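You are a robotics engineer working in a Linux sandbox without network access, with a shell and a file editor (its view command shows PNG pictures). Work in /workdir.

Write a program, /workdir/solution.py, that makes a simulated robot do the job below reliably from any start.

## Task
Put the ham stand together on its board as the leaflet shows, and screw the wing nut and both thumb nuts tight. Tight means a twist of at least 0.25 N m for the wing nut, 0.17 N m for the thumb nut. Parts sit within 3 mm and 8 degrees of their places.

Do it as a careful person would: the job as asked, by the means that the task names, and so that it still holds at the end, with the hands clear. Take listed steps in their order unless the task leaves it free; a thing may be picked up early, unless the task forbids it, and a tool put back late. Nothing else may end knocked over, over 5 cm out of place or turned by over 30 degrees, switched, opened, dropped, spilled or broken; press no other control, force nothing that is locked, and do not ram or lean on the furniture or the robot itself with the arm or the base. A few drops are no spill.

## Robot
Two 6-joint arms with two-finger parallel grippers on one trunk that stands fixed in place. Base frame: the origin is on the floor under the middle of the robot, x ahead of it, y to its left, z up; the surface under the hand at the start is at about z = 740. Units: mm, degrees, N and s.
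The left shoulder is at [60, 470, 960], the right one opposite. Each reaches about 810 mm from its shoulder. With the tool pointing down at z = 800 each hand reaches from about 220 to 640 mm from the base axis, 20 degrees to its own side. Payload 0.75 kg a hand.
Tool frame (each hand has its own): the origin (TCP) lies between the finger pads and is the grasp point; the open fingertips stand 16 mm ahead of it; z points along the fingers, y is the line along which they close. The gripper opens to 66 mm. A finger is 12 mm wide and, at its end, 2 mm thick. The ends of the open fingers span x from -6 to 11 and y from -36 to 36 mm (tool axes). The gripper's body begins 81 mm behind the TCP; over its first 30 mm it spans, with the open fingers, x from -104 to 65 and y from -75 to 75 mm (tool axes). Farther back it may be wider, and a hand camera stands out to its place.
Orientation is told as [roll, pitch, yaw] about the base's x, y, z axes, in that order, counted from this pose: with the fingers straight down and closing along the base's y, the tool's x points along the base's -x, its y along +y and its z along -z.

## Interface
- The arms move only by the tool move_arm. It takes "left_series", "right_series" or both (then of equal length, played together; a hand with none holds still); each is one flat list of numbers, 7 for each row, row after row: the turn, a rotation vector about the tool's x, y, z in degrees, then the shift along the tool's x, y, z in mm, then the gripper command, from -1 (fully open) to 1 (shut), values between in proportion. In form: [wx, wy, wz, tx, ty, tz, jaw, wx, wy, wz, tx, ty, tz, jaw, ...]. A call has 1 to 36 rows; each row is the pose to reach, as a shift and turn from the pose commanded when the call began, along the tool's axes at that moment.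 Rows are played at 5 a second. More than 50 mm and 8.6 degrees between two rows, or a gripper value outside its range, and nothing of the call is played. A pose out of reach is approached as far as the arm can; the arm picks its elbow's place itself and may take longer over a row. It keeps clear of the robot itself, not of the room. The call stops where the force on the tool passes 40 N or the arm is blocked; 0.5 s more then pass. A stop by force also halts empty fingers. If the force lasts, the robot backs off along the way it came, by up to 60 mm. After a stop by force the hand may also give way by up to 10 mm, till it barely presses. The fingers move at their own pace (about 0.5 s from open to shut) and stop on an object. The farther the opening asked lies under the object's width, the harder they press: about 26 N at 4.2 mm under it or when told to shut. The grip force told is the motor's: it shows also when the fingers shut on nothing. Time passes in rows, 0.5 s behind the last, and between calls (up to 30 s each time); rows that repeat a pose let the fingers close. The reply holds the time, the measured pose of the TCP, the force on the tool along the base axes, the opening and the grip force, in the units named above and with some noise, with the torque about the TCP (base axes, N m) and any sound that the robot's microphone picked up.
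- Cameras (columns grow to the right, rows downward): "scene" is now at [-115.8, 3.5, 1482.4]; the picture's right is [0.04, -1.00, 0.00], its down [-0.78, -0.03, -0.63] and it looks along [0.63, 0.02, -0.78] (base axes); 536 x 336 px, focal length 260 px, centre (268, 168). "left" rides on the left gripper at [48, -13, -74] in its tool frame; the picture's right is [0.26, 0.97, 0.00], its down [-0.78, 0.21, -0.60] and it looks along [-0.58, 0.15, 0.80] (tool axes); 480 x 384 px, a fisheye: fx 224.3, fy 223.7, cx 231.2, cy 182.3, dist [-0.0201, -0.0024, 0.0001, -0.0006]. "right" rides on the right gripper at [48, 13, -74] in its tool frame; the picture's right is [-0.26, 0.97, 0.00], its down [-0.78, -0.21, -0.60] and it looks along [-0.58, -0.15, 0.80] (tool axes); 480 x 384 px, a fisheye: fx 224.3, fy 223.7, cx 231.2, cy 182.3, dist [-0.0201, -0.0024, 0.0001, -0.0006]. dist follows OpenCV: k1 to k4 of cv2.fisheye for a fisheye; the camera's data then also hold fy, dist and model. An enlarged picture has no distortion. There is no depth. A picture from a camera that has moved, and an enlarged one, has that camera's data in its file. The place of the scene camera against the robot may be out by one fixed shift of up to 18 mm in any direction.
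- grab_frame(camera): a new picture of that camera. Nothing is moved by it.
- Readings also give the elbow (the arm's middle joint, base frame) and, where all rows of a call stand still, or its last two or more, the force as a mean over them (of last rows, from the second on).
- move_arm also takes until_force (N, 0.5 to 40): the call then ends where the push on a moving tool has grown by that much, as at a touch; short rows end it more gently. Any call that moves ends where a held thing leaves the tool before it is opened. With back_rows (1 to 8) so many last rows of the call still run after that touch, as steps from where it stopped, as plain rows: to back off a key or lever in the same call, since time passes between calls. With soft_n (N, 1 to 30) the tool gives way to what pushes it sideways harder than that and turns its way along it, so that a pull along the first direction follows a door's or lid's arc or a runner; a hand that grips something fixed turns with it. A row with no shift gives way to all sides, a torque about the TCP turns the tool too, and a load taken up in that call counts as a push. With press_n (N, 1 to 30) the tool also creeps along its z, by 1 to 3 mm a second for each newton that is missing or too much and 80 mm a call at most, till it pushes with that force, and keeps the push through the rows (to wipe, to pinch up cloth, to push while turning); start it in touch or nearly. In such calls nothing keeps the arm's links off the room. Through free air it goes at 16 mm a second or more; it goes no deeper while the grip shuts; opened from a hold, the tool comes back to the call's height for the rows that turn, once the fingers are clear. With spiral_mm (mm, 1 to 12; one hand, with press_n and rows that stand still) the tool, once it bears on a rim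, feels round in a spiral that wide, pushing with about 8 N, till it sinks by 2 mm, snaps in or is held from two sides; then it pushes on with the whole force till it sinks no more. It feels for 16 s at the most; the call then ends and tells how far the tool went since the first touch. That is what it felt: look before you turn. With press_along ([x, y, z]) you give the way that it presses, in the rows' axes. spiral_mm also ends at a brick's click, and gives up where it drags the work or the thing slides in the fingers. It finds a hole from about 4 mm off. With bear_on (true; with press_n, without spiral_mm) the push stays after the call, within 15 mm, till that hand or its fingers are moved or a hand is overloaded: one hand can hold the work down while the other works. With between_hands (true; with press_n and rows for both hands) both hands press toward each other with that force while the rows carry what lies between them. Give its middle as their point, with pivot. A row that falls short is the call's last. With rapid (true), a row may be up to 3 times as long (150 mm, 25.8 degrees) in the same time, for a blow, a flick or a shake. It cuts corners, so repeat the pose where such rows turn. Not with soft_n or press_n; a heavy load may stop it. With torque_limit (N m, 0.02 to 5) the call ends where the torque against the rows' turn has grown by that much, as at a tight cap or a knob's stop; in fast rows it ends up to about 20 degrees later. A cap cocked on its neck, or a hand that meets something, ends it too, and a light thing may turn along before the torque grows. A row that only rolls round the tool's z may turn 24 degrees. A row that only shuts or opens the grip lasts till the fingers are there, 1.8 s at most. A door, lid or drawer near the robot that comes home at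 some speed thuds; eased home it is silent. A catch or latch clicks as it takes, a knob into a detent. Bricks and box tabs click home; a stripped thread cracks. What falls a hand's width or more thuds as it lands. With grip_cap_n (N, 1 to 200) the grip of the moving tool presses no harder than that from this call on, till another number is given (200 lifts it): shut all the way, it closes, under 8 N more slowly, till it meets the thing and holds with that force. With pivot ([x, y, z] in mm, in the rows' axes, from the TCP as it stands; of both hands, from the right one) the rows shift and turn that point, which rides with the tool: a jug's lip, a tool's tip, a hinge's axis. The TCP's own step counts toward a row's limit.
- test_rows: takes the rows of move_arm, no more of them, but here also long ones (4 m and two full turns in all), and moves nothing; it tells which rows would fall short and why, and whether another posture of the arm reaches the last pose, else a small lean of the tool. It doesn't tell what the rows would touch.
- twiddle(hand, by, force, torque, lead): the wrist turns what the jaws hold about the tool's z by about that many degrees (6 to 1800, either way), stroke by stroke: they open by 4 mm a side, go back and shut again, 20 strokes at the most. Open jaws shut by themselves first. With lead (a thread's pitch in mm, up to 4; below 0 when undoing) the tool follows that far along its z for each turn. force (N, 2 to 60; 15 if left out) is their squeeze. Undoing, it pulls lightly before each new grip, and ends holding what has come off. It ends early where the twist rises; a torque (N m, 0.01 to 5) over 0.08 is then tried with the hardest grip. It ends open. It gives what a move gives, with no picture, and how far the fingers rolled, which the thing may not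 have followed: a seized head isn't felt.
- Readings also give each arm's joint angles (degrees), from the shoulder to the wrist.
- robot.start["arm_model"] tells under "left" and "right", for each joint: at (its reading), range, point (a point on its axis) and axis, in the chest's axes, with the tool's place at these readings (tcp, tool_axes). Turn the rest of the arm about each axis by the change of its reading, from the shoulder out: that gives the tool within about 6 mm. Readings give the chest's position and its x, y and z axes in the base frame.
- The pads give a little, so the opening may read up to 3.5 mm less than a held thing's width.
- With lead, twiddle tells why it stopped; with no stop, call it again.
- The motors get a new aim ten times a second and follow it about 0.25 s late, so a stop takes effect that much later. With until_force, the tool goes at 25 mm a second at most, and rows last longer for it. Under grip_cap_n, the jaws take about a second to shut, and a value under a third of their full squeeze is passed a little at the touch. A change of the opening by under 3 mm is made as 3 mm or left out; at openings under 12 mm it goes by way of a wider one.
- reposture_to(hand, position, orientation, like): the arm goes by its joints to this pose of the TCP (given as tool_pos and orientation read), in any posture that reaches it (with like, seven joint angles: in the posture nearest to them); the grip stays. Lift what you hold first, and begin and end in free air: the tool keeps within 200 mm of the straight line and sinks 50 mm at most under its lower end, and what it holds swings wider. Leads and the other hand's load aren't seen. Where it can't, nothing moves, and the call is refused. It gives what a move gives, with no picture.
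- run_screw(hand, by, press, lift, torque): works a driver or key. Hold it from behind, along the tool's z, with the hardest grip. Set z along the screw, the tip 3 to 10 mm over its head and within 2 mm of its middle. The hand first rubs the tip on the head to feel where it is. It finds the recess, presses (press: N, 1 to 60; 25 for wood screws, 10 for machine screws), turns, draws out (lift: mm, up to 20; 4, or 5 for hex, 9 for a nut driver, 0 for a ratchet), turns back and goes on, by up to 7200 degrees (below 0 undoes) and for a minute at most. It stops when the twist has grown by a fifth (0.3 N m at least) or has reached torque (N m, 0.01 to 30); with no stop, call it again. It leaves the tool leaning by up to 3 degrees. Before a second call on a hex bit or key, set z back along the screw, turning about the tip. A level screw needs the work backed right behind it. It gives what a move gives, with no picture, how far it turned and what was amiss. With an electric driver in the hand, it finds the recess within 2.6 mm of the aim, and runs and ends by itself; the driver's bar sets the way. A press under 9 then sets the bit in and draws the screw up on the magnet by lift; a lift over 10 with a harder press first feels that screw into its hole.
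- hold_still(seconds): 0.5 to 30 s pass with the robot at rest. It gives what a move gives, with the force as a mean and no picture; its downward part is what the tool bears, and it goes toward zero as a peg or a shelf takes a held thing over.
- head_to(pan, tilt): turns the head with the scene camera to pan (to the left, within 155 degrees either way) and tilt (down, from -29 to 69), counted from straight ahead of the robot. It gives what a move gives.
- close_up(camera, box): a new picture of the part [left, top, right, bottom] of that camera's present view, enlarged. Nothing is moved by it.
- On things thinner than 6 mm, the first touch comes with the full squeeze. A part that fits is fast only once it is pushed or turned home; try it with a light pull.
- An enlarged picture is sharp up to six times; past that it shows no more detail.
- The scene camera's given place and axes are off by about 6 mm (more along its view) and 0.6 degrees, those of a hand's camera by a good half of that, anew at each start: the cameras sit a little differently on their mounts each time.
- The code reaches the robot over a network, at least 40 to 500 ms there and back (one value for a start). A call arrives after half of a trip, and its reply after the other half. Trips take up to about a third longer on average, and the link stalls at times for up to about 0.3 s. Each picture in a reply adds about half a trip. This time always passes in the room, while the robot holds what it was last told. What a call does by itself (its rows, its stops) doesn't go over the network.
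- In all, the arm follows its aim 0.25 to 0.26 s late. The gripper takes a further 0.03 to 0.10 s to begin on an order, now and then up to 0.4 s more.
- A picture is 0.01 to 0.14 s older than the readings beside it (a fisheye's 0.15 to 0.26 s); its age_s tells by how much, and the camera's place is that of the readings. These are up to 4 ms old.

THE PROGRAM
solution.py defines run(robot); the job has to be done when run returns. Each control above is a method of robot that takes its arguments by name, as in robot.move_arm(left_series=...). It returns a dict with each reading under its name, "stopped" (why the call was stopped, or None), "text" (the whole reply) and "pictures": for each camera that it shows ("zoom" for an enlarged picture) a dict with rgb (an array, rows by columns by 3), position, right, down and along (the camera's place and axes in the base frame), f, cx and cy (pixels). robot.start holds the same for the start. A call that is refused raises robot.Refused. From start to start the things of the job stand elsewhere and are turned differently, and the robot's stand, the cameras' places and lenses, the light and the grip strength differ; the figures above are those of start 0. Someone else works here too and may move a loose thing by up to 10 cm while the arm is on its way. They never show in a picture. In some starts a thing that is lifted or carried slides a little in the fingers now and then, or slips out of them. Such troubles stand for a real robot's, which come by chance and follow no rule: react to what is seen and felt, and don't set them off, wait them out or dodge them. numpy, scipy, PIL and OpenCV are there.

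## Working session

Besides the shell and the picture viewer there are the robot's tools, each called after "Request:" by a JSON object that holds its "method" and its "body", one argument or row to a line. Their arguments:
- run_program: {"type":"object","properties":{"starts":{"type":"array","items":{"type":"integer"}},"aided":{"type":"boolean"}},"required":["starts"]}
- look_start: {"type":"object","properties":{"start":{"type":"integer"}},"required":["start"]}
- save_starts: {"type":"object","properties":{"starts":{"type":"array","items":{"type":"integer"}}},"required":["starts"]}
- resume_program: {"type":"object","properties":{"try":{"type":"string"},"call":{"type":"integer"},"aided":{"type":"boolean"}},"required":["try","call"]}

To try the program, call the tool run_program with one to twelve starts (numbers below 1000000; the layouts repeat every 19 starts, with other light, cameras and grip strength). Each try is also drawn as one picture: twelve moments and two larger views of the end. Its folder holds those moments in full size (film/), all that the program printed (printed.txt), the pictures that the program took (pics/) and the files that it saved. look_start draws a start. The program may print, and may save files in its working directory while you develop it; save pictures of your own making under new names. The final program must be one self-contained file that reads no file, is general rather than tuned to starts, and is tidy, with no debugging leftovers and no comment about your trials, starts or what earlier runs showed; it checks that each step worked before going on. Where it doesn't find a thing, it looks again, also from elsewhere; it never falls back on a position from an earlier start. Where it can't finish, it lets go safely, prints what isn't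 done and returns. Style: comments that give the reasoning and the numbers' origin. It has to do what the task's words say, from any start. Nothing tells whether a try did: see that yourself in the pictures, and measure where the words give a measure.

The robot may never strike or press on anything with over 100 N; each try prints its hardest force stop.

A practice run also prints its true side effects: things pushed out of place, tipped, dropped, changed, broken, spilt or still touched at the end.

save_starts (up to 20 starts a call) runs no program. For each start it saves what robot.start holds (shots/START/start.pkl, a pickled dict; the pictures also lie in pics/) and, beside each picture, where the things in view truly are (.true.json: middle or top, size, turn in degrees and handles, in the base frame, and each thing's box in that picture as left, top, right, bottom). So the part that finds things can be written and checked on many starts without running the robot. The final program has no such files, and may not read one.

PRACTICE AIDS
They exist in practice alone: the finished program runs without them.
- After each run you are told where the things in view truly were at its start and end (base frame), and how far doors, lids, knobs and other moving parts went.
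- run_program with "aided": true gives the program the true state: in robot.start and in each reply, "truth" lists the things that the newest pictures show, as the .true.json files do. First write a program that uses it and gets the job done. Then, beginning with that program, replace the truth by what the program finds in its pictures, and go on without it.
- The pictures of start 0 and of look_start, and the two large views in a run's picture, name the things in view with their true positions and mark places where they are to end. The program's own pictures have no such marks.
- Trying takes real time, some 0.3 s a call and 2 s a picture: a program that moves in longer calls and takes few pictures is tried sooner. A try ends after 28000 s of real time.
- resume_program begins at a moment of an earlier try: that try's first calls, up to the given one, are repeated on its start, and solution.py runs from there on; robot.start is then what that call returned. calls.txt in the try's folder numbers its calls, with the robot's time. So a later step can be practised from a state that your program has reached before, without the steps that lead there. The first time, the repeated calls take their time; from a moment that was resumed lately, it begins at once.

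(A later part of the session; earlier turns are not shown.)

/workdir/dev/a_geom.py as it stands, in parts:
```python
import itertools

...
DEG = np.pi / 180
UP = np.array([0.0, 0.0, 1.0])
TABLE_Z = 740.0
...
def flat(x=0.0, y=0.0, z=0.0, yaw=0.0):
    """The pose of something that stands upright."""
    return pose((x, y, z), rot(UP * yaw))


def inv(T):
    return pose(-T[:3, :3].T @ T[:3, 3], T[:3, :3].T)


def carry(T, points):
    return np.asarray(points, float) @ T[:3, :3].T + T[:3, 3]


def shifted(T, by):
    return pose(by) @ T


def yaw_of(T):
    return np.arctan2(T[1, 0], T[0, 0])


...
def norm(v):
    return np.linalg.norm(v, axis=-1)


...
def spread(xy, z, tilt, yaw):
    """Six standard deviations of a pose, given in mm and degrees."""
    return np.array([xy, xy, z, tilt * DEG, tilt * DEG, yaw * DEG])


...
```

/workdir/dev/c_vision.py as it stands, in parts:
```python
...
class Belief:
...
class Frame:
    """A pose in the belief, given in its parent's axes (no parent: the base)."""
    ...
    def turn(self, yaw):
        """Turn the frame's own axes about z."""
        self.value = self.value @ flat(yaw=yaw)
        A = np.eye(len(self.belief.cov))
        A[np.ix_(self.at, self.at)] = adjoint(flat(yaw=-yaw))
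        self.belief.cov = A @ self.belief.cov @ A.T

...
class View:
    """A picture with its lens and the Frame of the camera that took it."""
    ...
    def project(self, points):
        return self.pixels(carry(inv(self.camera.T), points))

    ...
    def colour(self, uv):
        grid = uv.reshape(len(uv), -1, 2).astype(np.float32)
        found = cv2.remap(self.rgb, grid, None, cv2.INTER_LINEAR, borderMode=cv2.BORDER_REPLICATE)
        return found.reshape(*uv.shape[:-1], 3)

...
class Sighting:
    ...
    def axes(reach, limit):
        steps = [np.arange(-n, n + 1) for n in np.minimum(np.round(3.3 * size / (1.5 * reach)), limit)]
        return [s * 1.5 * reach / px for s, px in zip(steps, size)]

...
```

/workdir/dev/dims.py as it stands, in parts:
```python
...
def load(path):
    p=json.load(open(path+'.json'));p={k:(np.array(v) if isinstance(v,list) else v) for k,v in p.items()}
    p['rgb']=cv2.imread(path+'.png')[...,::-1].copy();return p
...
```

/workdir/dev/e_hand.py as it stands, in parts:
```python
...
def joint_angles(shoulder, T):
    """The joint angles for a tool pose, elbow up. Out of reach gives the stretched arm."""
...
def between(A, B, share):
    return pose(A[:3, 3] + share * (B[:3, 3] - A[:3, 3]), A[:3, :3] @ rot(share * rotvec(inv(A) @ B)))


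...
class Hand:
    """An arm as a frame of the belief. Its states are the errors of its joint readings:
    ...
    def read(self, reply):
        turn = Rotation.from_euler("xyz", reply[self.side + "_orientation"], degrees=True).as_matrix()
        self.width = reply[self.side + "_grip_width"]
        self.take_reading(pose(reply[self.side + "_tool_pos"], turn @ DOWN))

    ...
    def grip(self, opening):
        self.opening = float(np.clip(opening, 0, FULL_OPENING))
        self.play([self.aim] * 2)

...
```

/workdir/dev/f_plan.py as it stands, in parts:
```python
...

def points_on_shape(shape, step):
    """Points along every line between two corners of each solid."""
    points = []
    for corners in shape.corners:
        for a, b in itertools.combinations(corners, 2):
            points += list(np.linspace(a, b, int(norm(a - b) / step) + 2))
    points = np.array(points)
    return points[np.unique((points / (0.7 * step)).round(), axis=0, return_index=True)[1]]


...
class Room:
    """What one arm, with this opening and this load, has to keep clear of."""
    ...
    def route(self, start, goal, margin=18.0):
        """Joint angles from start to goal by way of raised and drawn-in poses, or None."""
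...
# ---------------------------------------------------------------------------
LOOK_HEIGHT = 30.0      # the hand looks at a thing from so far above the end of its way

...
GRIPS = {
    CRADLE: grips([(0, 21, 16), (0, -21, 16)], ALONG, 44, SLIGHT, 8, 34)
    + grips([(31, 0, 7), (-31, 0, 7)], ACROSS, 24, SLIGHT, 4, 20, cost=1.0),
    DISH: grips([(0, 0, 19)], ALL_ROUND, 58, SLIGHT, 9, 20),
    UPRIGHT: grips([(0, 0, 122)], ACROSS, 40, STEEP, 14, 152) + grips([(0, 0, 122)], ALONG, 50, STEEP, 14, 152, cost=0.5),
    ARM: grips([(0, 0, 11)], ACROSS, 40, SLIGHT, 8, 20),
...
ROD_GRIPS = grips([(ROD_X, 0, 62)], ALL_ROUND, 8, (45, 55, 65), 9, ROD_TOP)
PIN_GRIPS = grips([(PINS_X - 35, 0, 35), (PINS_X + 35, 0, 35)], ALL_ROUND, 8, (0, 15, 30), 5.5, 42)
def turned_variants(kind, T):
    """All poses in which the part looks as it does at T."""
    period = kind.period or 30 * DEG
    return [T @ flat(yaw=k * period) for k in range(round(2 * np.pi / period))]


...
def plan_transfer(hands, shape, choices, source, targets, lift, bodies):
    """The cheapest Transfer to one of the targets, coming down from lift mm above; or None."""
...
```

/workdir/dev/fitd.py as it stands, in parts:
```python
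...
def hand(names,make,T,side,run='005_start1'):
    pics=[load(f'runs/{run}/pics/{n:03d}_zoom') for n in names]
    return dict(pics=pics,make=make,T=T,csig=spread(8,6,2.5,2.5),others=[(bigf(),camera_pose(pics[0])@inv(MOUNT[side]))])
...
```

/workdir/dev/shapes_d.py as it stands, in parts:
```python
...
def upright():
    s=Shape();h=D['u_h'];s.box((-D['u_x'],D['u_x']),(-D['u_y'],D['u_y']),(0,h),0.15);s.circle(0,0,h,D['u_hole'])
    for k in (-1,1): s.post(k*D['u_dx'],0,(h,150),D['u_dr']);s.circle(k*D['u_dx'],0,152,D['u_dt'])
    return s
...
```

```bash
cd /workdir; cat > dev/g_layout.py <<'E'


# ---------------------------------------------------------------------------
# Who takes what where. The thumb nuts are turned with an upright tool 260 mm over
# the table, which a hand can do only within about 510 mm of its shoulder. So the
# board is first drawn near one hand, and parts that it couldn't reach later are
# passed over to its side.
# ---------------------------------------------------------------------------
class Seat:
    """A part's place on the finished stand, in the board's axes. It goes onto base,
    whose pins or rim it meets entry mm above that place."""

    def __init__(self, base, x, y, z, yaw, entry):
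        self.base, self.T, self.entry = base, flat(x, y, BOARD_TOP + z, yaw * DEG), entry


class Layout:
    def __init__(self, table, hands):
        self.table, self.hands = table, hands
        t = table
        self.seats = {      # in the leaflet's order
            t.cradle: Seat(t.board, PINS_X, 0, 0, 0, 15.7),
            t.dish: Seat(t.board, RING_X, 0, 0, 0, 6.3),
            t.upright: Seat(t.board, ROD_X, 0, 0, 0, 182),
            t.arm: Seat(t.board, ROD_X + 15, 0, 140, 0, 42),
            t.wing_nut: Seat(t.board, ROD_X, 0, 160, 0, 22),
            t.yoke: Seat(t.arm, SOCKET_X, 0, 142, 0, 18),
            t.bar: Seat(t.yoke, SOCKET_X, 0, 222, 90, 24),
            t.nuts[0]: Seat(t.yoke, SOCKET_X, 36, 234, 0, 12),
            t.nuts[1]: Seat(t.yoke, SOCKET_X, -36, 234, 0, 12),
        }
        self.way = []       # the poses that the board is still to go through

    def seat_pose(self, thing):
        """The place of a part, taken from what it goes onto as that really stands."""
        base = self.seats[thing].base
        on_base = inv(self.seats[base].T) if base in self.seats else np.eye(4)
        return base.T @ on_base @ self.seats[thing].T

    def bodies(self, *without):
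        return [t for t in self.table.known if t not in without] + self.table.clutter

    def nearest_hand(self, T):
        return min(self.hands, key=lambda h: norm(h.shoulder - T[:3, 3]))

    def plan_step(self, thing, source):
        """The Transfer of a part to its seat, in the room as it will be at its turn."""
        board = self.table.board
        order = list(self.seats)
        earlier, at = order[:order.index(thing)], self.way[-1] if self.way else board.T
        bodies = self.bodies(thing, board, *earlier) + [Body(at, board.shape)]
        bodies += [Body(at @ self.seats[t].T, t.shape) for t in earlier]
        choices = [g for g in GRIPS[thing.kind] if g.lean == 0 or thing.kind not in (WING_NUT, THUMB_NUT)]
        return plan_transfer(self.hands, thing.shape, choices, source, turned_variants(thing.kind, at @ self.seats[thing].T),
                             self.seats[thing].entry + HOVER, bodies)

    def is_free(self, thing, T, room, later):
        """Whether a thing at T leaves room to all others; later: to the board on its way too."""
        points = carry(T, points_on_shape(thing.shape, 15))
        bodies = [b for b in self.bodies(thing) if b not in self.table.trays]
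        if later:
            bodies += [Body(B, self.table.board.shape) for B in self.board_sweep(self.way)]
        return all(b.shape.distance(carry(inv(b.T), points)).min() > room for b in bodies)

    def is_ready(self, thing):
        """Whether a part may stay where it is until its turn."""
        points = carry(thing.T, points_on_shape(thing.shape, 15))
        swept = any(self.table.board.shape.distance(carry(inv(B), points)).min() < 6
                    for B in self.board_sweep(self.way)[1:])
        return not swept and self.plan_step(thing, thing.T) is not None

    def spots(self, thing, cost, later):
        """Free poses for a thing, the cheapest first, no two close together."""
        places = self.table.free_places(min(thing.kind.radius, 40) + 8)
        tried = []
        for place in places[np.argsort(cost(places))]:
            if len(tried) < 12 and all(norm(place - other) > 35 for other in tried):
                for yaw in (0, np.pi / 2) if thing.kind.period else (0,):
                    T = flat(*place, yaw)
                    if self.table.is_level(carry(T, np.vstack(thing.shape.corners))) and self.is_free(thing, T, 25, later):
                        tried.append(place)
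                        yield T

    def plan_hop(self, thing):
        """The next Transfer on a part's way to a place from which it can go to its seat."""
        def move_to(T):
            return plan_transfer(self.hands, thing.shape, GRIPS[thing.kind], thing.T, turned_variants(thing.kind, T),
                                 HOVER, self.bodies(thing))

        def distance(places, hand):
            return norm((places - hand.shoulder)[..., :2])

        at = self.way[-1] if self.way else self.table.board.T
        taker, giver = self.nearest_hand(at @ self.seats[thing].T), self.nearest_hand(thing.T)
        for T in self.spots(thing, lambda p: abs(distance(p, taker) - 340) + 0.2 * abs(p[:, 1] - taker.shoulder[1]), True):
            if distance(thing.T[:3, 3], taker) < 620 and self.plan_step(thing, T):
                transfer = move_to(T)
                if transfer:
                    return transfer
        for T in self.spots(thing, lambda p: np.maximum(distance(p, taker), distance(p, giver)) + abs(p[:, 0] - 300), False):
            transfer = move_to(T)
            if transfer:
                return transfer
        return None

    def board_sweep(self, way):
        poses = [self.table.board.T]
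        for goal in way:
            poses += [between(poses[-1], goal, share) for share in (0.2, 0.4, 0.6, 0.8, 1.0)]
        return poses

    def board_cost(self, x, y, yaw):
        """How awkward the rest of the job is with the board at these poses (arrays)."""
        def at(bx, by):
            return np.stack([x + bx * np.cos(yaw) - by * np.sin(yaw), y + bx * np.sin(yaw) + by * np.cos(yaw)], -1)

        def beyond(value, limit, scale):
            return (np.maximum(0, value - limit) / scale) ** 2

        t = self.table
        studs = np.min([np.maximum(*(norm(at(SOCKET_X, k) - h.shoulder[:2]) for k in (-36, 36))) for h in self.hands], 0)
        yoke = norm(at(SOCKET_X, 0) - self.nearest_hand(t.yoke.T).shoulder[:2])
        rod = norm(at(ROD_X, 0) - self.nearest_hand(t.upright.T).shoulder[:2])
        front = np.min([at(a, b)[..., 0] for a in (-220, 220) for b in (-75, 75)], 0)
        return (beyond(studs, 480, 12) + beyond(yoke, 640, 35) + beyond(rod, 680, 35)
                + beyond(-front, -t.edge - 8, 12) + beyond(-front, -205, 12))

    def plan_board(self, passable=()):
        """Choose where the board goes, and a way there past all but the passable things."""
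        board = self.table.board
        now = np.array([*board.T[:2, 3], yaw_of(board.T)])
        steps = np.mgrid[-300:41:8, -160:161:8, -40:41:4].reshape(3, -1).T * (1, 1, DEG)
        cost = self.board_cost(*(now + steps).T) + norm(steps * (1, 1, 300)) / 150
        self.way = []
        if self.board_cost(*now) < 2:
            return
        points = np.vstack([carry(b.T, points_on_shape(b.shape, 12)) for b in self.bodies(board, *passable)])
        points = points[points[:, 2] < TABLE_Z + 30]

        def room(T):
            return (abs(carry(inv(T), points)[:, :2]) - (220, 75)).max(1).min()

        needed = min(8.0, room(board.T) - 1)
        for step in steps[np.argsort(cost)]:
            goal = flat(*now[:2] + step[:2], TABLE_Z, now[2] + step[2])
            if room(goal) > 10:
                for turned in (None, 1, 0):     # straight there, or first toward the robot
                    way = [goal] if turned is None else [flat(goal[0, 3], now[1], TABLE_Z, now[2] + turned * step[2]), goal]
                    if all(room(T) > needed for T in self.board_sweep(way)):
                        self.way = way
                        return

    def plan_drag(self):
        """The two hands' Transfers for the board, or None."""
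        board = self.table.board
        rod_hand = self.nearest_hand(board.T @ flat(ROD_X))
        pair = [plan_transfer([hand], board.shape, ROD_GRIPS if hand is rod_hand else PIN_GRIPS, board.T, self.way[-1:],
                              0, self.bodies(board)) for hand in self.hands]
        return pair if all(pair) else None
E
python3 - <<'E'
s=open('/workdir/dev/d_table.py').read()
s=s.replace('''        return places[on_table | on_tray]
''','''        return places[on_table | on_tray]

    def is_level(self, points):
        """Whether the ground under all these points is of one height, off the rims and the edge."""
        return np.ptp(self.ground(points)) == 0 and not self.beside_rim(points, 8).any() and points[:, 0].min() > self.edge + 10
''')
open('/workdir/dev/d_table.py','w').write(s)
s=open('/workdir/dev/f_plan.py').read()
s=s.replace("LOOK_HEIGHT = 30.0 ","HOVER = 12.0            # a part is aimed from so far above what it is to meet\nLOOK_HEIGHT = 30.0 ")
s=s.replace("def points_on_shape(","@functools.lru_cache(maxsize=64)\ndef points_on_shape(")
open('/workdir/dev/f_plan.py','w').write(s)
s=open('/workdir/dev/a_geom.py').read()
s=s.replace("import itertools","import functools\nimport itertools")
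open('/workdir/dev/a_geom.py','w').write(s)
E
cat > dev/t10.py <<'E'
# dry run of the layout planning
import json,pickle,sys,glob,time
for m in 'a_geom b_shapes c_vision d_table e_hand f_plan g_layout'.split(): exec(compile(open(f'dev/{m}.py').read(),m,'exec'))
np.set_printoptions(precision=0,suppress=True,linewidth=160)
class R: pass
def desc(t): return 'NONE' if t is None else f"{t.hand.side[0]}{t.grip.lean}w{t.grip.width}c{t.cost:.1f}"
def dry(n,verbose=True):
    Ts,C,P=pickle.load(open(f'/tmp/found{n}.pkl','rb'));robot=R();robot.start=pickle.load(open(f'shots/{n}/start.pkl','rb'))
    b=Belief();cam=Frame(b,C,spread(1,1,.1,.1));v=View(P,cam);tb=Table(b);hands=[Hand(robot,b,s) for s in('left','right')]
    for t,T in zip(tb.things,Ts): t.value=T;t.found=True
    tb.map_ground(v,tb.tints(v));L=Layout(tb,hands);t0=time.time()
    L.plan_board([tb.bar,tb.wing_nut,*tb.nuts]);out=[]
    g=L.way[-1] if L.way else tb.board.T
    out.append(f"edge {tb.edge:.0f} board {tb.board.T[:2,3]}->{g[:2,3]},{yaw_of(g)/DEG:.0f} legs{len(L.way)} studs {min(max(norm((g@flat(-80,k))[:2,3]-h.shoulder[:2]) for k in(-36,36)) for h in hands):.0f}")
    for th in L.seats:
        for hop in range(3):
            if L.is_ready(th): break
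            t=L.plan_hop(th);out.append(f"{th.name[:5]}:{desc(t)}")
            if t is None: break
            th.value=t.target;out[-1]+=str(t.target[:3,3])
    out.append('\n    ')
    if L.way:
        d=L.plan_drag();out.append('drag '+(' '.join(map(desc,d)) if d else 'NONE'));tb.board.value=L.way[-1];L.way=[]
    for th in L.seats:
        t=L.plan_step(th,th.T);out.append(f"{th.name[:5]}:{desc(t)}")
        if t:
            h=t.hand;top=shifted(t.target@t.grip.pose,UP*(L.seats[th].entry+HOVER));src=shifted(th.T@t.grip.pose,UP*(t.grip.rise+LOOK_HEIGHT))
            r=Room(h,L.bodies(th),t.grip.width,carry(inv(t.grip.pose),points_on_shape(th.shape,12))).route(joint_angles(h.shoulder,src),joint_angles(h.shoulder,top))
            out[-1]+='/NOROUTE' if r is None else f'/{len(r)-2}'
        th.value=tb.board.T@L.seats[th].T
    print(n,f'{time.time()-t0:.0f}s',*out,flush=True)
    X=table_grid(2);im=v.colour(v.project(X)).astype(np.uint8)[...,::-1].copy()
    return im,tb,L
if __name__=='__main__':
    for n in map(int,sys.argv[1:]): dry(n)
E
export OMP_NUM_THREADS=1 OPENBLAS_NUM_THREADS=1; timeout 500 python3 dev/t10.py 0 1 2 > /tmp/a.txt 2>&1 & timeout 500 python3 dev/t10.py 7 14 17 >/tmp/b.txt 2>&1; wait; cat /tmp/a.txt /tmp/b.txt
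```

```text
0 7s edge 272 board [524. -22.]->[344.   2.],-89 legs1 studs 502 clamp:r0w20c4.3[325.   0. 740.] clamp:l0w20c4.6[340. 525. 740.] thumb:r0w24c4.1[295.   0. 740.] thumb:l12w24c6.1[430. 510. 740.] thumb:r0w24c4.3[295.   0. 740.] thumb:l0w24c4.2[340. 330. 740.] 
     drag l55w8c3.6 r0w8c2.1 cradl:r12w24c9.6/1 dish:l0w58c1.8/1 uprig:l0w40c0.8/1 arm:l0w40c2.6/2 wing :l0w41c3.6/1 yoke:r30w11c1.8/1 clamp:l0w20c2.5/1 thumb:l0w24c2.4/1 thumb:l0w24c2.6/2
1 8s edge 222 board [407.  99.]->[315.  75.],-88 legs1 studs 426 wing :NONE clamp:r12w20c8.7[280.   0. 740.] clamp:l0w20c4.2[265. 270. 740.] clamp:l0w20c4.5[265. 270. 740.] thumb:r0w24c5.7[295.   0. 740.] thumb:l0w24c4.9[370. 615. 740.] thumb:r0w24c7.8[295.   0. 740.] thumb:l0w24c3.8[340. 660. 740.] 
     drag l55w8c3.7 r0w8c1.9 cradl:r0w44c4.7/2 dish:l0w58c1.6/1 uprig:l15w50c3.9/1 arm:l0w40c3.3/1 wing :NONE yoke:r45w11c2.4/1 clamp:NONE thumb:l0w24c2.3/2 thumb:l0w24c2.3/2
2 7s edge 272 board [517. -24.]->[345.   0.],-89 legs1 studs 504 wing :NONE clamp:r0w20c5.3[325.   0. 740.] clamp:l0w20c4.8[340. 525. 740.] thumb:r0w24c6.1[295.   0. 740.] thumb:l0w24c3.9[430. 510. 740.] thumb:r0w24c8.9[295.   0. 740.] thumb:l0w24c4.2[340. 330. 740.] 
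     drag l55w8c3.5 r0w8c2.0 cradl:r12w44c3.7/1 dish:l0w58c2.0/2 uprig:l0w40c3.8/1 arm:l0w40c2.5/2 wing :NONE yoke:r30w11c1.8/1 clamp:l0w20c2.6/1 thumb:l0w24c2.5/1 thumb:l0w24c2.5/2
7 7s edge 272 board [449. -13.]->[349.   3.],-87 legs1 studs 501 clamp:r12w20c8.2[325.  30. 740.] clamp:l0w20c4.2[340. 525. 740.] thumb:r0w24c4.3[295.   0. 740.] thumb:l0w24c3.6[430. 510. 740.] thumb:r0w24c4.2[295.   0. 740.] thumb:l0w24c3.9[340. 330. 740.] 
     drag l55w8c2.7 r0w8c1.7 cradl:r12w44c3.7/1 dish:l0w58c2.2/0 uprig:l-20w50c4.4/1 arm:l0w40c2.6/2 wing :l0w17c6.3/2 yoke:r30w11c1.8/1 clamp:l0w20c2.6/1 thumb:l0w24c2.4/1 thumb:l0w24c2.5/2
14 3s edge 227 board [433. -58.]->[421. -50.],54 legs1 studs 479 arm:l12w40c4.3[295.   0. 740.] arm:r0w40c3.4[ 370. -600.  740.] wing :l24w17c11.0[295.   0. 740.] 
     drag l15w8c3.6 r55w8c2.4 cradl:r-24w24c14.0/2 dish:l36w58c3.9/2 uprig:l65w50c5.8/1 arm:r0w40c2.2/1 wing :r0w41c3.8/2 yoke:r0w11c0.3/1 clamp:r0w20c3.6/1 thumb:r0w24c2.6/1 thumb:r0w24c3.2/1
17 9s edge 222 board [472. -66.]->[300. -42.],-92 legs1 studs 515 clamp:r0w20c5.7[295.   0. 740.] clamp:l0w20c4.0[400. 480. 740.] thumb:r0w24c4.7[295.   0. 740.] thumb:l0w24c4.8[310. 465. 740.] thumb:r0w24c4.7[295.   0. 740.] thumb:l0w24c4.6[250. 270. 740.] 
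     drag NONE cradl:r12w44c3.7/2 dish:l0w58c2.5/1 uprig:l15w40c1.4/1 arm:l0w40c2.6/1 wing :l0w17c3.9/1 yoke:r15w11c1.3/1 clamp:l0w20c2.1/2 thumb:l0w24c4.1/1 thumb:l0w24c3.1/2
```

```bash
cd /workdir; ls; ls -la dev; wc -l dev/*.py; cat dev/a_geom.py dev/b_shapes.py
```

```text
dev
layouts.txt
mont.py
pics
runs
shots
solution.py
start0
total 232
drwxr-xr-x 2 agent agent  4096 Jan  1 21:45 .
drwxr-xr-x 7 agent agent  4096 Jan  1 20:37 ..
-rw-r--r-- 1 agent agent  5727 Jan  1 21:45 a_geom.py
-rw-r--r-- 1 agent agent  5195 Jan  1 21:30 b_shapes.py
-rw-r--r-- 1 agent agent 12953 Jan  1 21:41 c_vision.py
-rw-r--r-- 1 agent agent 76074 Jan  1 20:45 cams.pkl
-rw-r--r-- 1 agent agent 11698 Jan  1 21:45 d_table.py
-rw-r--r-- 1 agent agent  1219 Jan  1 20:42 dims.py
-rw-r--r-- 1 agent agent 12023 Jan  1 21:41 e_hand.py
-rw-r--r-- 1 agent agent 10921 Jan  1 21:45 f_plan.py
-rw-r--r-- 1 agent agent  3238 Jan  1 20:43 fitd.py
-rw-r--r-- 1 agent agent  8311 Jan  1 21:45 g_layout.py
-rw-r--r-- 1 agent agent   856 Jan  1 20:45 kin.py
-rw-r--r-- 1 agent agent  4252 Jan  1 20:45 shapes_d.py
-rw-r--r-- 1 agent agent   681 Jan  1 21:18 surv.py
-rw-r--r-- 1 agent agent  1463 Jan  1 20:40 t1.py
-rw-r--r-- 1 agent agent  2225 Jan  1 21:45 t10.py
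-rw-r--r-- 1 agent agent  1884 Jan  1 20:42 t2.py
-rw-r--r-- 1 agent agent   634 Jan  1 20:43 t3.py
-rw-r--r-- 1 agent agent  1272 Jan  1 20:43 t4.py
-rw-r--r-- 1 agent agent  1346 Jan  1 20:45 t5.py
-rw-r--r-- 1 agent agent  1627 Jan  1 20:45 t6.py
-rw-r--r-- 1 agent agent  2896 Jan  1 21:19 t7.py
-rw-r--r-- 1 agent agent  1415 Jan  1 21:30 t8.py
-rw-r--r-- 1 agent agent  1021 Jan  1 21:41 t9.py
-rw-r--r-- 1 agent agent  1528 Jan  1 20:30 x0.py
  164 dev/a_geom.py
  140 dev/b_shapes.py
  277 dev/c_vision.py
  215 dev/d_table.py
   24 dev/dims.py
  259 dev/e_hand.py
  220 dev/f_plan.py
   51 dev/fitd.py
  159 dev/g_layout.py
   15 dev/kin.py
   69 dev/shapes_d.py
   12 dev/surv.py
   32 dev/t1.py
   35 dev/t10.py
   21 dev/t2.py
    7 dev/t3.py
   15 dev/t4.py
   20 dev/t5.py
   25 dev/t6.py
   44 dev/t7.py
   20 dev/t8.py
   13 dev/t9.py
   29 dev/x0.py
 1866 total
import functools
import itertools

import cv2
import numpy as np
from scipy.sparse.csgraph import dijkstra
from scipy.spatial import ConvexHull
from scipy.spatial.transform import Rotation

DEG = np.pi / 180
UP = np.array([0.0, 0.0, 1.0])
TABLE_Z = 740.0


# ---------------------------------------------------------------------------
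# Poses: 4 x 4 matrices, mm and radians
# ---------------------------------------------------------------------------
def pose(p=(0, 0, 0), R=None):
    T = np.eye(4)
    T[:3, 3] = p
    if R is not None:
        T[:3, :3] = R
    return T


def rot(vector):
    return cv2.Rodrigues(np.asarray(vector, float))[0]


def rotvec(R):
    return Rotation.from_matrix(R[:3, :3]).as_rotvec()


def flat(x=0.0, y=0.0, z=0.0, yaw=0.0):
    """The pose of something that stands upright."""
    return pose((x, y, z), rot(UP * yaw))


def inv(T):
    return pose(-T[:3, :3].T @ T[:3, 3], T[:3, :3].T)


def carry(T, points):
    return np.asarray(points, float) @ T[:3, :3].T + T[:3, 3]


def shifted(T, by):
    return pose(by) @ T


def yaw_of(T):
    return np.arctan2(T[1, 0], T[0, 0])


def tilt_of(T):
    return np.arccos(np.clip(T[2, 2], -1, 1))


def wrap(angle, period=2 * np.pi):
    return (angle + period / 2) % period - period / 2


def norm(v):
    return np.linalg.norm(v, axis=-1)


def adjoint(T):
    """Takes a small motion (shift, turn) in the axes of T to the base frame."""
    A = np.zeros((6, 6))
    A[:3, :3] = A[3:, 3:] = T[:3, :3]
    A[:3, 3:] = np.cross(T[:3, 3], T[:3, :3].T).T
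    return A


def spread(xy, z, tilt, yaw):
    """Six standard deviations of a pose, given in mm and degrees."""
    return np.array([xy, xy, z, tilt * DEG, tilt * DEG, yaw * DEG])


# ---------------------------------------------------------------------------
# Shapes: convex solids (they hide and they collide) and the edges a camera sees
# ---------------------------------------------------------------------------
class Shape:
    """Each edge carries a slack: how far, in mm, it may show off its drawn place."""

    def __init__(self):
        self.solids, self.corners = [], []
        self.lines, self.circles, self.mantles = [], [], []

    def solid(self, points, slack=None):
        """The hull of these points; with a slack, its creases are edges too."""
        points = np.array(points, float)
        hull = ConvexHull(points)
        self.solids.append(np.unique(hull.equations.round(4), axis=0))
        self.corners.append(points[hull.vertices])
        if slack:
            for i, near in enumerate(hull.neighbors):
                for k, j in enumerate(near):
                    if i < j and hull.equations[i, :3] @ hull.equations[j, :3] < 0.98:
                        self.line(*points[np.delete(hull.simplices[i], k)], slack)

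    def box(self, xs, ys, zs, slack=None):
        self.solid(list(itertools.product(xs, ys, zs)), slack)

    def line(self, a, b, slack=0.1):
        self.lines.append([*a, *b, slack])

    def rectangle(self, xs, ys, z, slack=0.1):
        for x in xs:
            self.line((x, ys[0], z), (x, ys[1], z), slack)
        for y in ys:
            self.line((xs[0], y, z), (xs[1], y, z), slack)

    def circle(self, x, y, z, r, slack=0.1):
        self.circles.append((x, y, z, r, slack))

    def post(self, x, y, zs, rs, slack=0.15):
        """An upright cylinder or cone; its outline depends on the viewpoint."""
        rs = np.broadcast_to(rs, 2)
        self.solid([(x + r * np.cos(a), y + r * np.sin(a), z)
                    for z, r in zip(zs, rs) for a in np.arange(12) * np.pi / 6])
        if slack:
            self.mantles.append((x, y, *zs, *rs, slack))

    def edges(self, eye, step):
        """Points on the edges as seen from eye: place, direction, slack."""
        lines = list(self.lines)
        for x, y, z0, z1, r0, r1, slack in self.mantles:
            d = eye - (x, y, z0)
            lean = (r0 + (r1 - r0) * d[2] / (z1 - z0)) / np.hypot(d[0], d[1])
            for side in (-1, 1) if abs(lean) < 0.9 else ():
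                a = np.arctan2(d[1], d[0]) + side * np.arccos(lean)
                c, s = np.cos(a), np.sin(a)
                lines.append([x + r0 * c, y + r0 * s, z0, x + r1 * c, y + r1 * s, z1, slack])
        rows = [np.zeros((0, 7))]
        for line in np.array(lines):
            a, d = line[:3], line[3:6] - line[:3]
            n = int(round(norm(d) / (step * max(1.0, 2 * line[6]))))
            if n:
                t = (np.arange(n)[:, None] + 0.5) / n
                rows.append(np.c_[a + t * d, np.tile([*d / norm(d), line[6]], (n, 1))])
        for x, y, z, r, slack in self.circles:
            n = max(8, int(9 * r / step))
            a = np.arange(n) * 2 * np.pi / n
            c, s, one = np.cos(a), np.sin(a), np.ones(n)
            rows.append(np.c_[x + r * c, y + r * s, z * one, -s, c, 0 * one, slack * one])
        rows = np.vstack(rows)
        return rows[:, :3], rows[:, 3:6], rows[:, 6]

    def hides(self, eye, points, grown):
        """Which lines of sight pass through the solids, each grown by so many mm."""
        hidden = np.zeros(len(points), bool)
        for planes in self.solids:
            start = planes[:, :3] @ eye + planes[:, 3] - grown
            rate = (points - eye) @ planes[:, :3].T
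            t = -start / np.where(abs(rate) < 1e-9, 1e-9, rate)
            enter = np.where(rate <= -1e-9, t, 0).max(1)
            leave = np.where(rate > -1e-9, t, 1).min(1)
            hidden |= enter < np.minimum(leave, 1)
        return hidden

    def distance(self, points):
        """A lower bound of each point's distance from the solids."""
        return np.min([(points @ s[:, :3].T + s[:, 3]).max(1) for s in self.solids], axis=0)


# The parts, in mm, as measured in enlarged pictures. Each has its origin in the
# middle of its underside, z up. All holes are 1 to 1.3 mm wider in radius than
# their pins, except those of the nuts; the pins' tips are tapered by 1 to 1.5 mm.
BOARD_TOP, ROD_TOP = 26.0, 208.0
ROD_X, RING_X, PINS_X, SOCKET_X = -165.0, -10.0, 150.0, -80.0
TRAY_FLOOR = 6.0


def board_shape():
    s = Shape()
    s.box((-219, 219), (-74, 74), (2, BOARD_TOP - 1), slack=1.0)
    for wall, slack in ((0, 0.1), (2.1, 0.3)):
        s.rectangle((ROD_X - 29.5 + wall, ROD_X + 29.5 - wall), (wall - 24.5, 24.5 - wall), BOARD_TOP + 10.5, slack)
    for r in (26, 30.9):
        s.circle(RING_X, 0, BOARD_TOP + 6.3, r)
    for x in (PINS_X - 35, PINS_X + 35):
        s.post(x, 0, (BOARD_TOP, BOARD_TOP + 13.7), 3.9)
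        s.circle(x, 0, BOARD_TOP + 15.7, 2.45)
    s.post(ROD_X, 0, (BOARD_TOP, ROD_TOP - 3), 3.9)
    s.circle(ROD_X, 0, ROD_TOP, 2.9)
    return s


def cradle_shape():
    s = Shape()
    s.box((-47, 47), (-12.1, 12.1), (0, 10), slack=0.1)
    for k in (-1, 1):
        s.circle(35 * k, 0, 10, 5)
        profile = ((12.1, 9.8), (45.1, 39.5), (47, 36.8), (14, 7.1))
        s.solid([(x, k * y, z) for x in (-22, 22) for y, z in profile], slack=0.15)
    return s


def dish_shape():
    s = Shape()
    s.post(0, 0, (0, 20), (24, 29))
    for z, r, slack in ((20, 29, 0.1), (20, 26.4, 0.1), (0, 24, 0.4)):
        s.circle(0, 0, z, r, slack)
    return s


def upright_shape():
    s = Shape()
    s.box((-25, 25), (-20, 20), (0, 140), slack=0.15)
    s.circle(0, 0, 140, 5.25)
    for x in (-16, 16):
        s.post(x, 0, (140, 150), 4)
        s.circle(x, 0, 152, 2.5)
    return s


def arm_shape():
    s = Shape()
    s.box((-90, 90), (-20, 20), (0, 20), slack=0.1)
    for x, r in ((-31, 4.6), (-15, 5.1), (1, 4.6)):
        s.circle(x, 0, 20, r)
    s.rectangle((62, 78), (-8, 8), 20, slack=0.3)
    return s


def wing_nut_shape():
    s = Shape()
    s.post(0, 0, (0, 12), 8.5)
    for z, r, slack in ((12, 8.5, 0.1), (12, 4.3, 0.1), (0, 8.5, 0.4)):
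        s.circle(0, 0, z, r, slack)
    profile = ((7, 12), (14, 20), (20.5, 16), (20.5, 9), (16, 5), (7, 3))
    for k in (-1, 1):
        s.solid([(k * x, y, z) for y in (-1.6, 1.6) for x, z in profile], slack=0.4)
    return s


def yoke_shape():
    s = Shape()
    s.box((-6, 6), (-6, 6), (0, 18))
    s.box((-7.6, 7.6), (-42, 42), (18, 26), slack=0.4)
    for y in (-36, 36):
        s.post(0, y, (26, 80), 5.5)
        s.circle(0, y, 80, 5.5)
        s.post(0, y, (80, 102), 3)
        s.circle(0, y, 104, 2.05)
    return s


def bar_shape():
    s = Shape()
    s.box((-48, 48), (-10, 10), (0, 12), slack=0.15)
    for x in (-36, 36):
        s.circle(x, 0, 12, 4.1)
    return s


def thumb_nut_shape():
    s = Shape()
    s.post(0, 0, (0, 12), 12, slack=0.3)
    for z, r, slack in ((12, 12, 0.2), (12, 3.2, 0.1), (0, 12, 0.4)):
        s.circle(0, 0, z, r, slack)
    return s


def tray_shape():
    s = Shape()
    s.box((-119, 119), (-99, 99), (0, TRAY_FLOOR))
    for k in (-1, 1):
        s.box((114 * k, 120 * k), (-100, 100), (0, 12))
        s.box((-120, 120), (94 * k, 100 * k), (0, 12))
    s.rectangle((-118, 118), (-98, 98), 12, slack=1.5)
    return s


class Kind:
    """What a part looks like. period: the turn after which it looks the same.
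    tint: its colour at the probes against the table's, see View.tints."""

    def __init__(self, name, shape, period, probes, tint, tint_spread=(0.35, 0.07, 0.09)):
        self.name, self.shape, self.period = name, shape, period * DEG
        self.probes, self.tint, self.tint_spread = np.array(probes, float), tint, tint_spread
        corners = np.vstack(shape.corners)
        self.radius, self.height = norm(corners[:, :2]).max(), corners[:, 2].max()


def ring_of(r, z):
    return [(r * np.cos(a), r * np.sin(a), z) for a in np.arange(6) * np.pi / 3]


METAL = (0.45, 0.09, 0.1)   # bare metal mirrors its surroundings, so its tint varies more
TRAY = Kind("tray", tray_shape(), 180, list(itertools.product((-105, 0, 105), (-85, 85), [6])), (0.1, -0.29, -0.2))
BOARD = Kind("board", board_shape(), 360, list(itertools.product((-205, -80, 70, 205), (-60, 60), [26])),
             (-0.22, 0.15, 0.16))
CRADLE = Kind("cradle", cradle_shape(), 180, [(-20, 0, 10), (0, 0, 10), (20, 0, 10), (0, 30, 26), (0, -30, 26)],
              (-0.5, -0.08, -0.24), METAL)
DISH = Kind("dish", dish_shape(), 0, ring_of(15, 20), (-0.66, 0.41, 0.08))
UPRIGHT = Kind("upright", upright_shape(), 180, [(0, 0, z) for z in (20, 50, 80, 110)], (-1.2, 0.14, 0.05))
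ARM = Kind("arm", arm_shape(), 360, list(itertools.product((-75, -20, 45), (-12, 12), [20])), (-0.34, 0.16, 0.19))
WING_NUT = Kind("wing nut", wing_nut_shape(), 180, ring_of(6.4, 12), (-0.2, -0.18, -0.25), METAL)
YOKE = Kind("yoke", yoke_shape(), 180, list(itertools.product([0], (-36, 36), (40, 65))), (-0.19, -0.18, -0.14), METAL)
BAR = Kind("clamp bar", bar_shape(), 180, [(x, 0, 12) for x in (-24, -8, 8, 24)], (-0.85, -0.16, -0.32))
THUMB_NUT = Kind("thumb nut", thumb_nut_shape(), 0, ring_of(7.5, 12), (-0.88, 0.15, 0.92), (0.55, 0.12, 0.3))
HOLDER = flat(-75, 25, 8)   # where the yoke's foot stands on its tray
```

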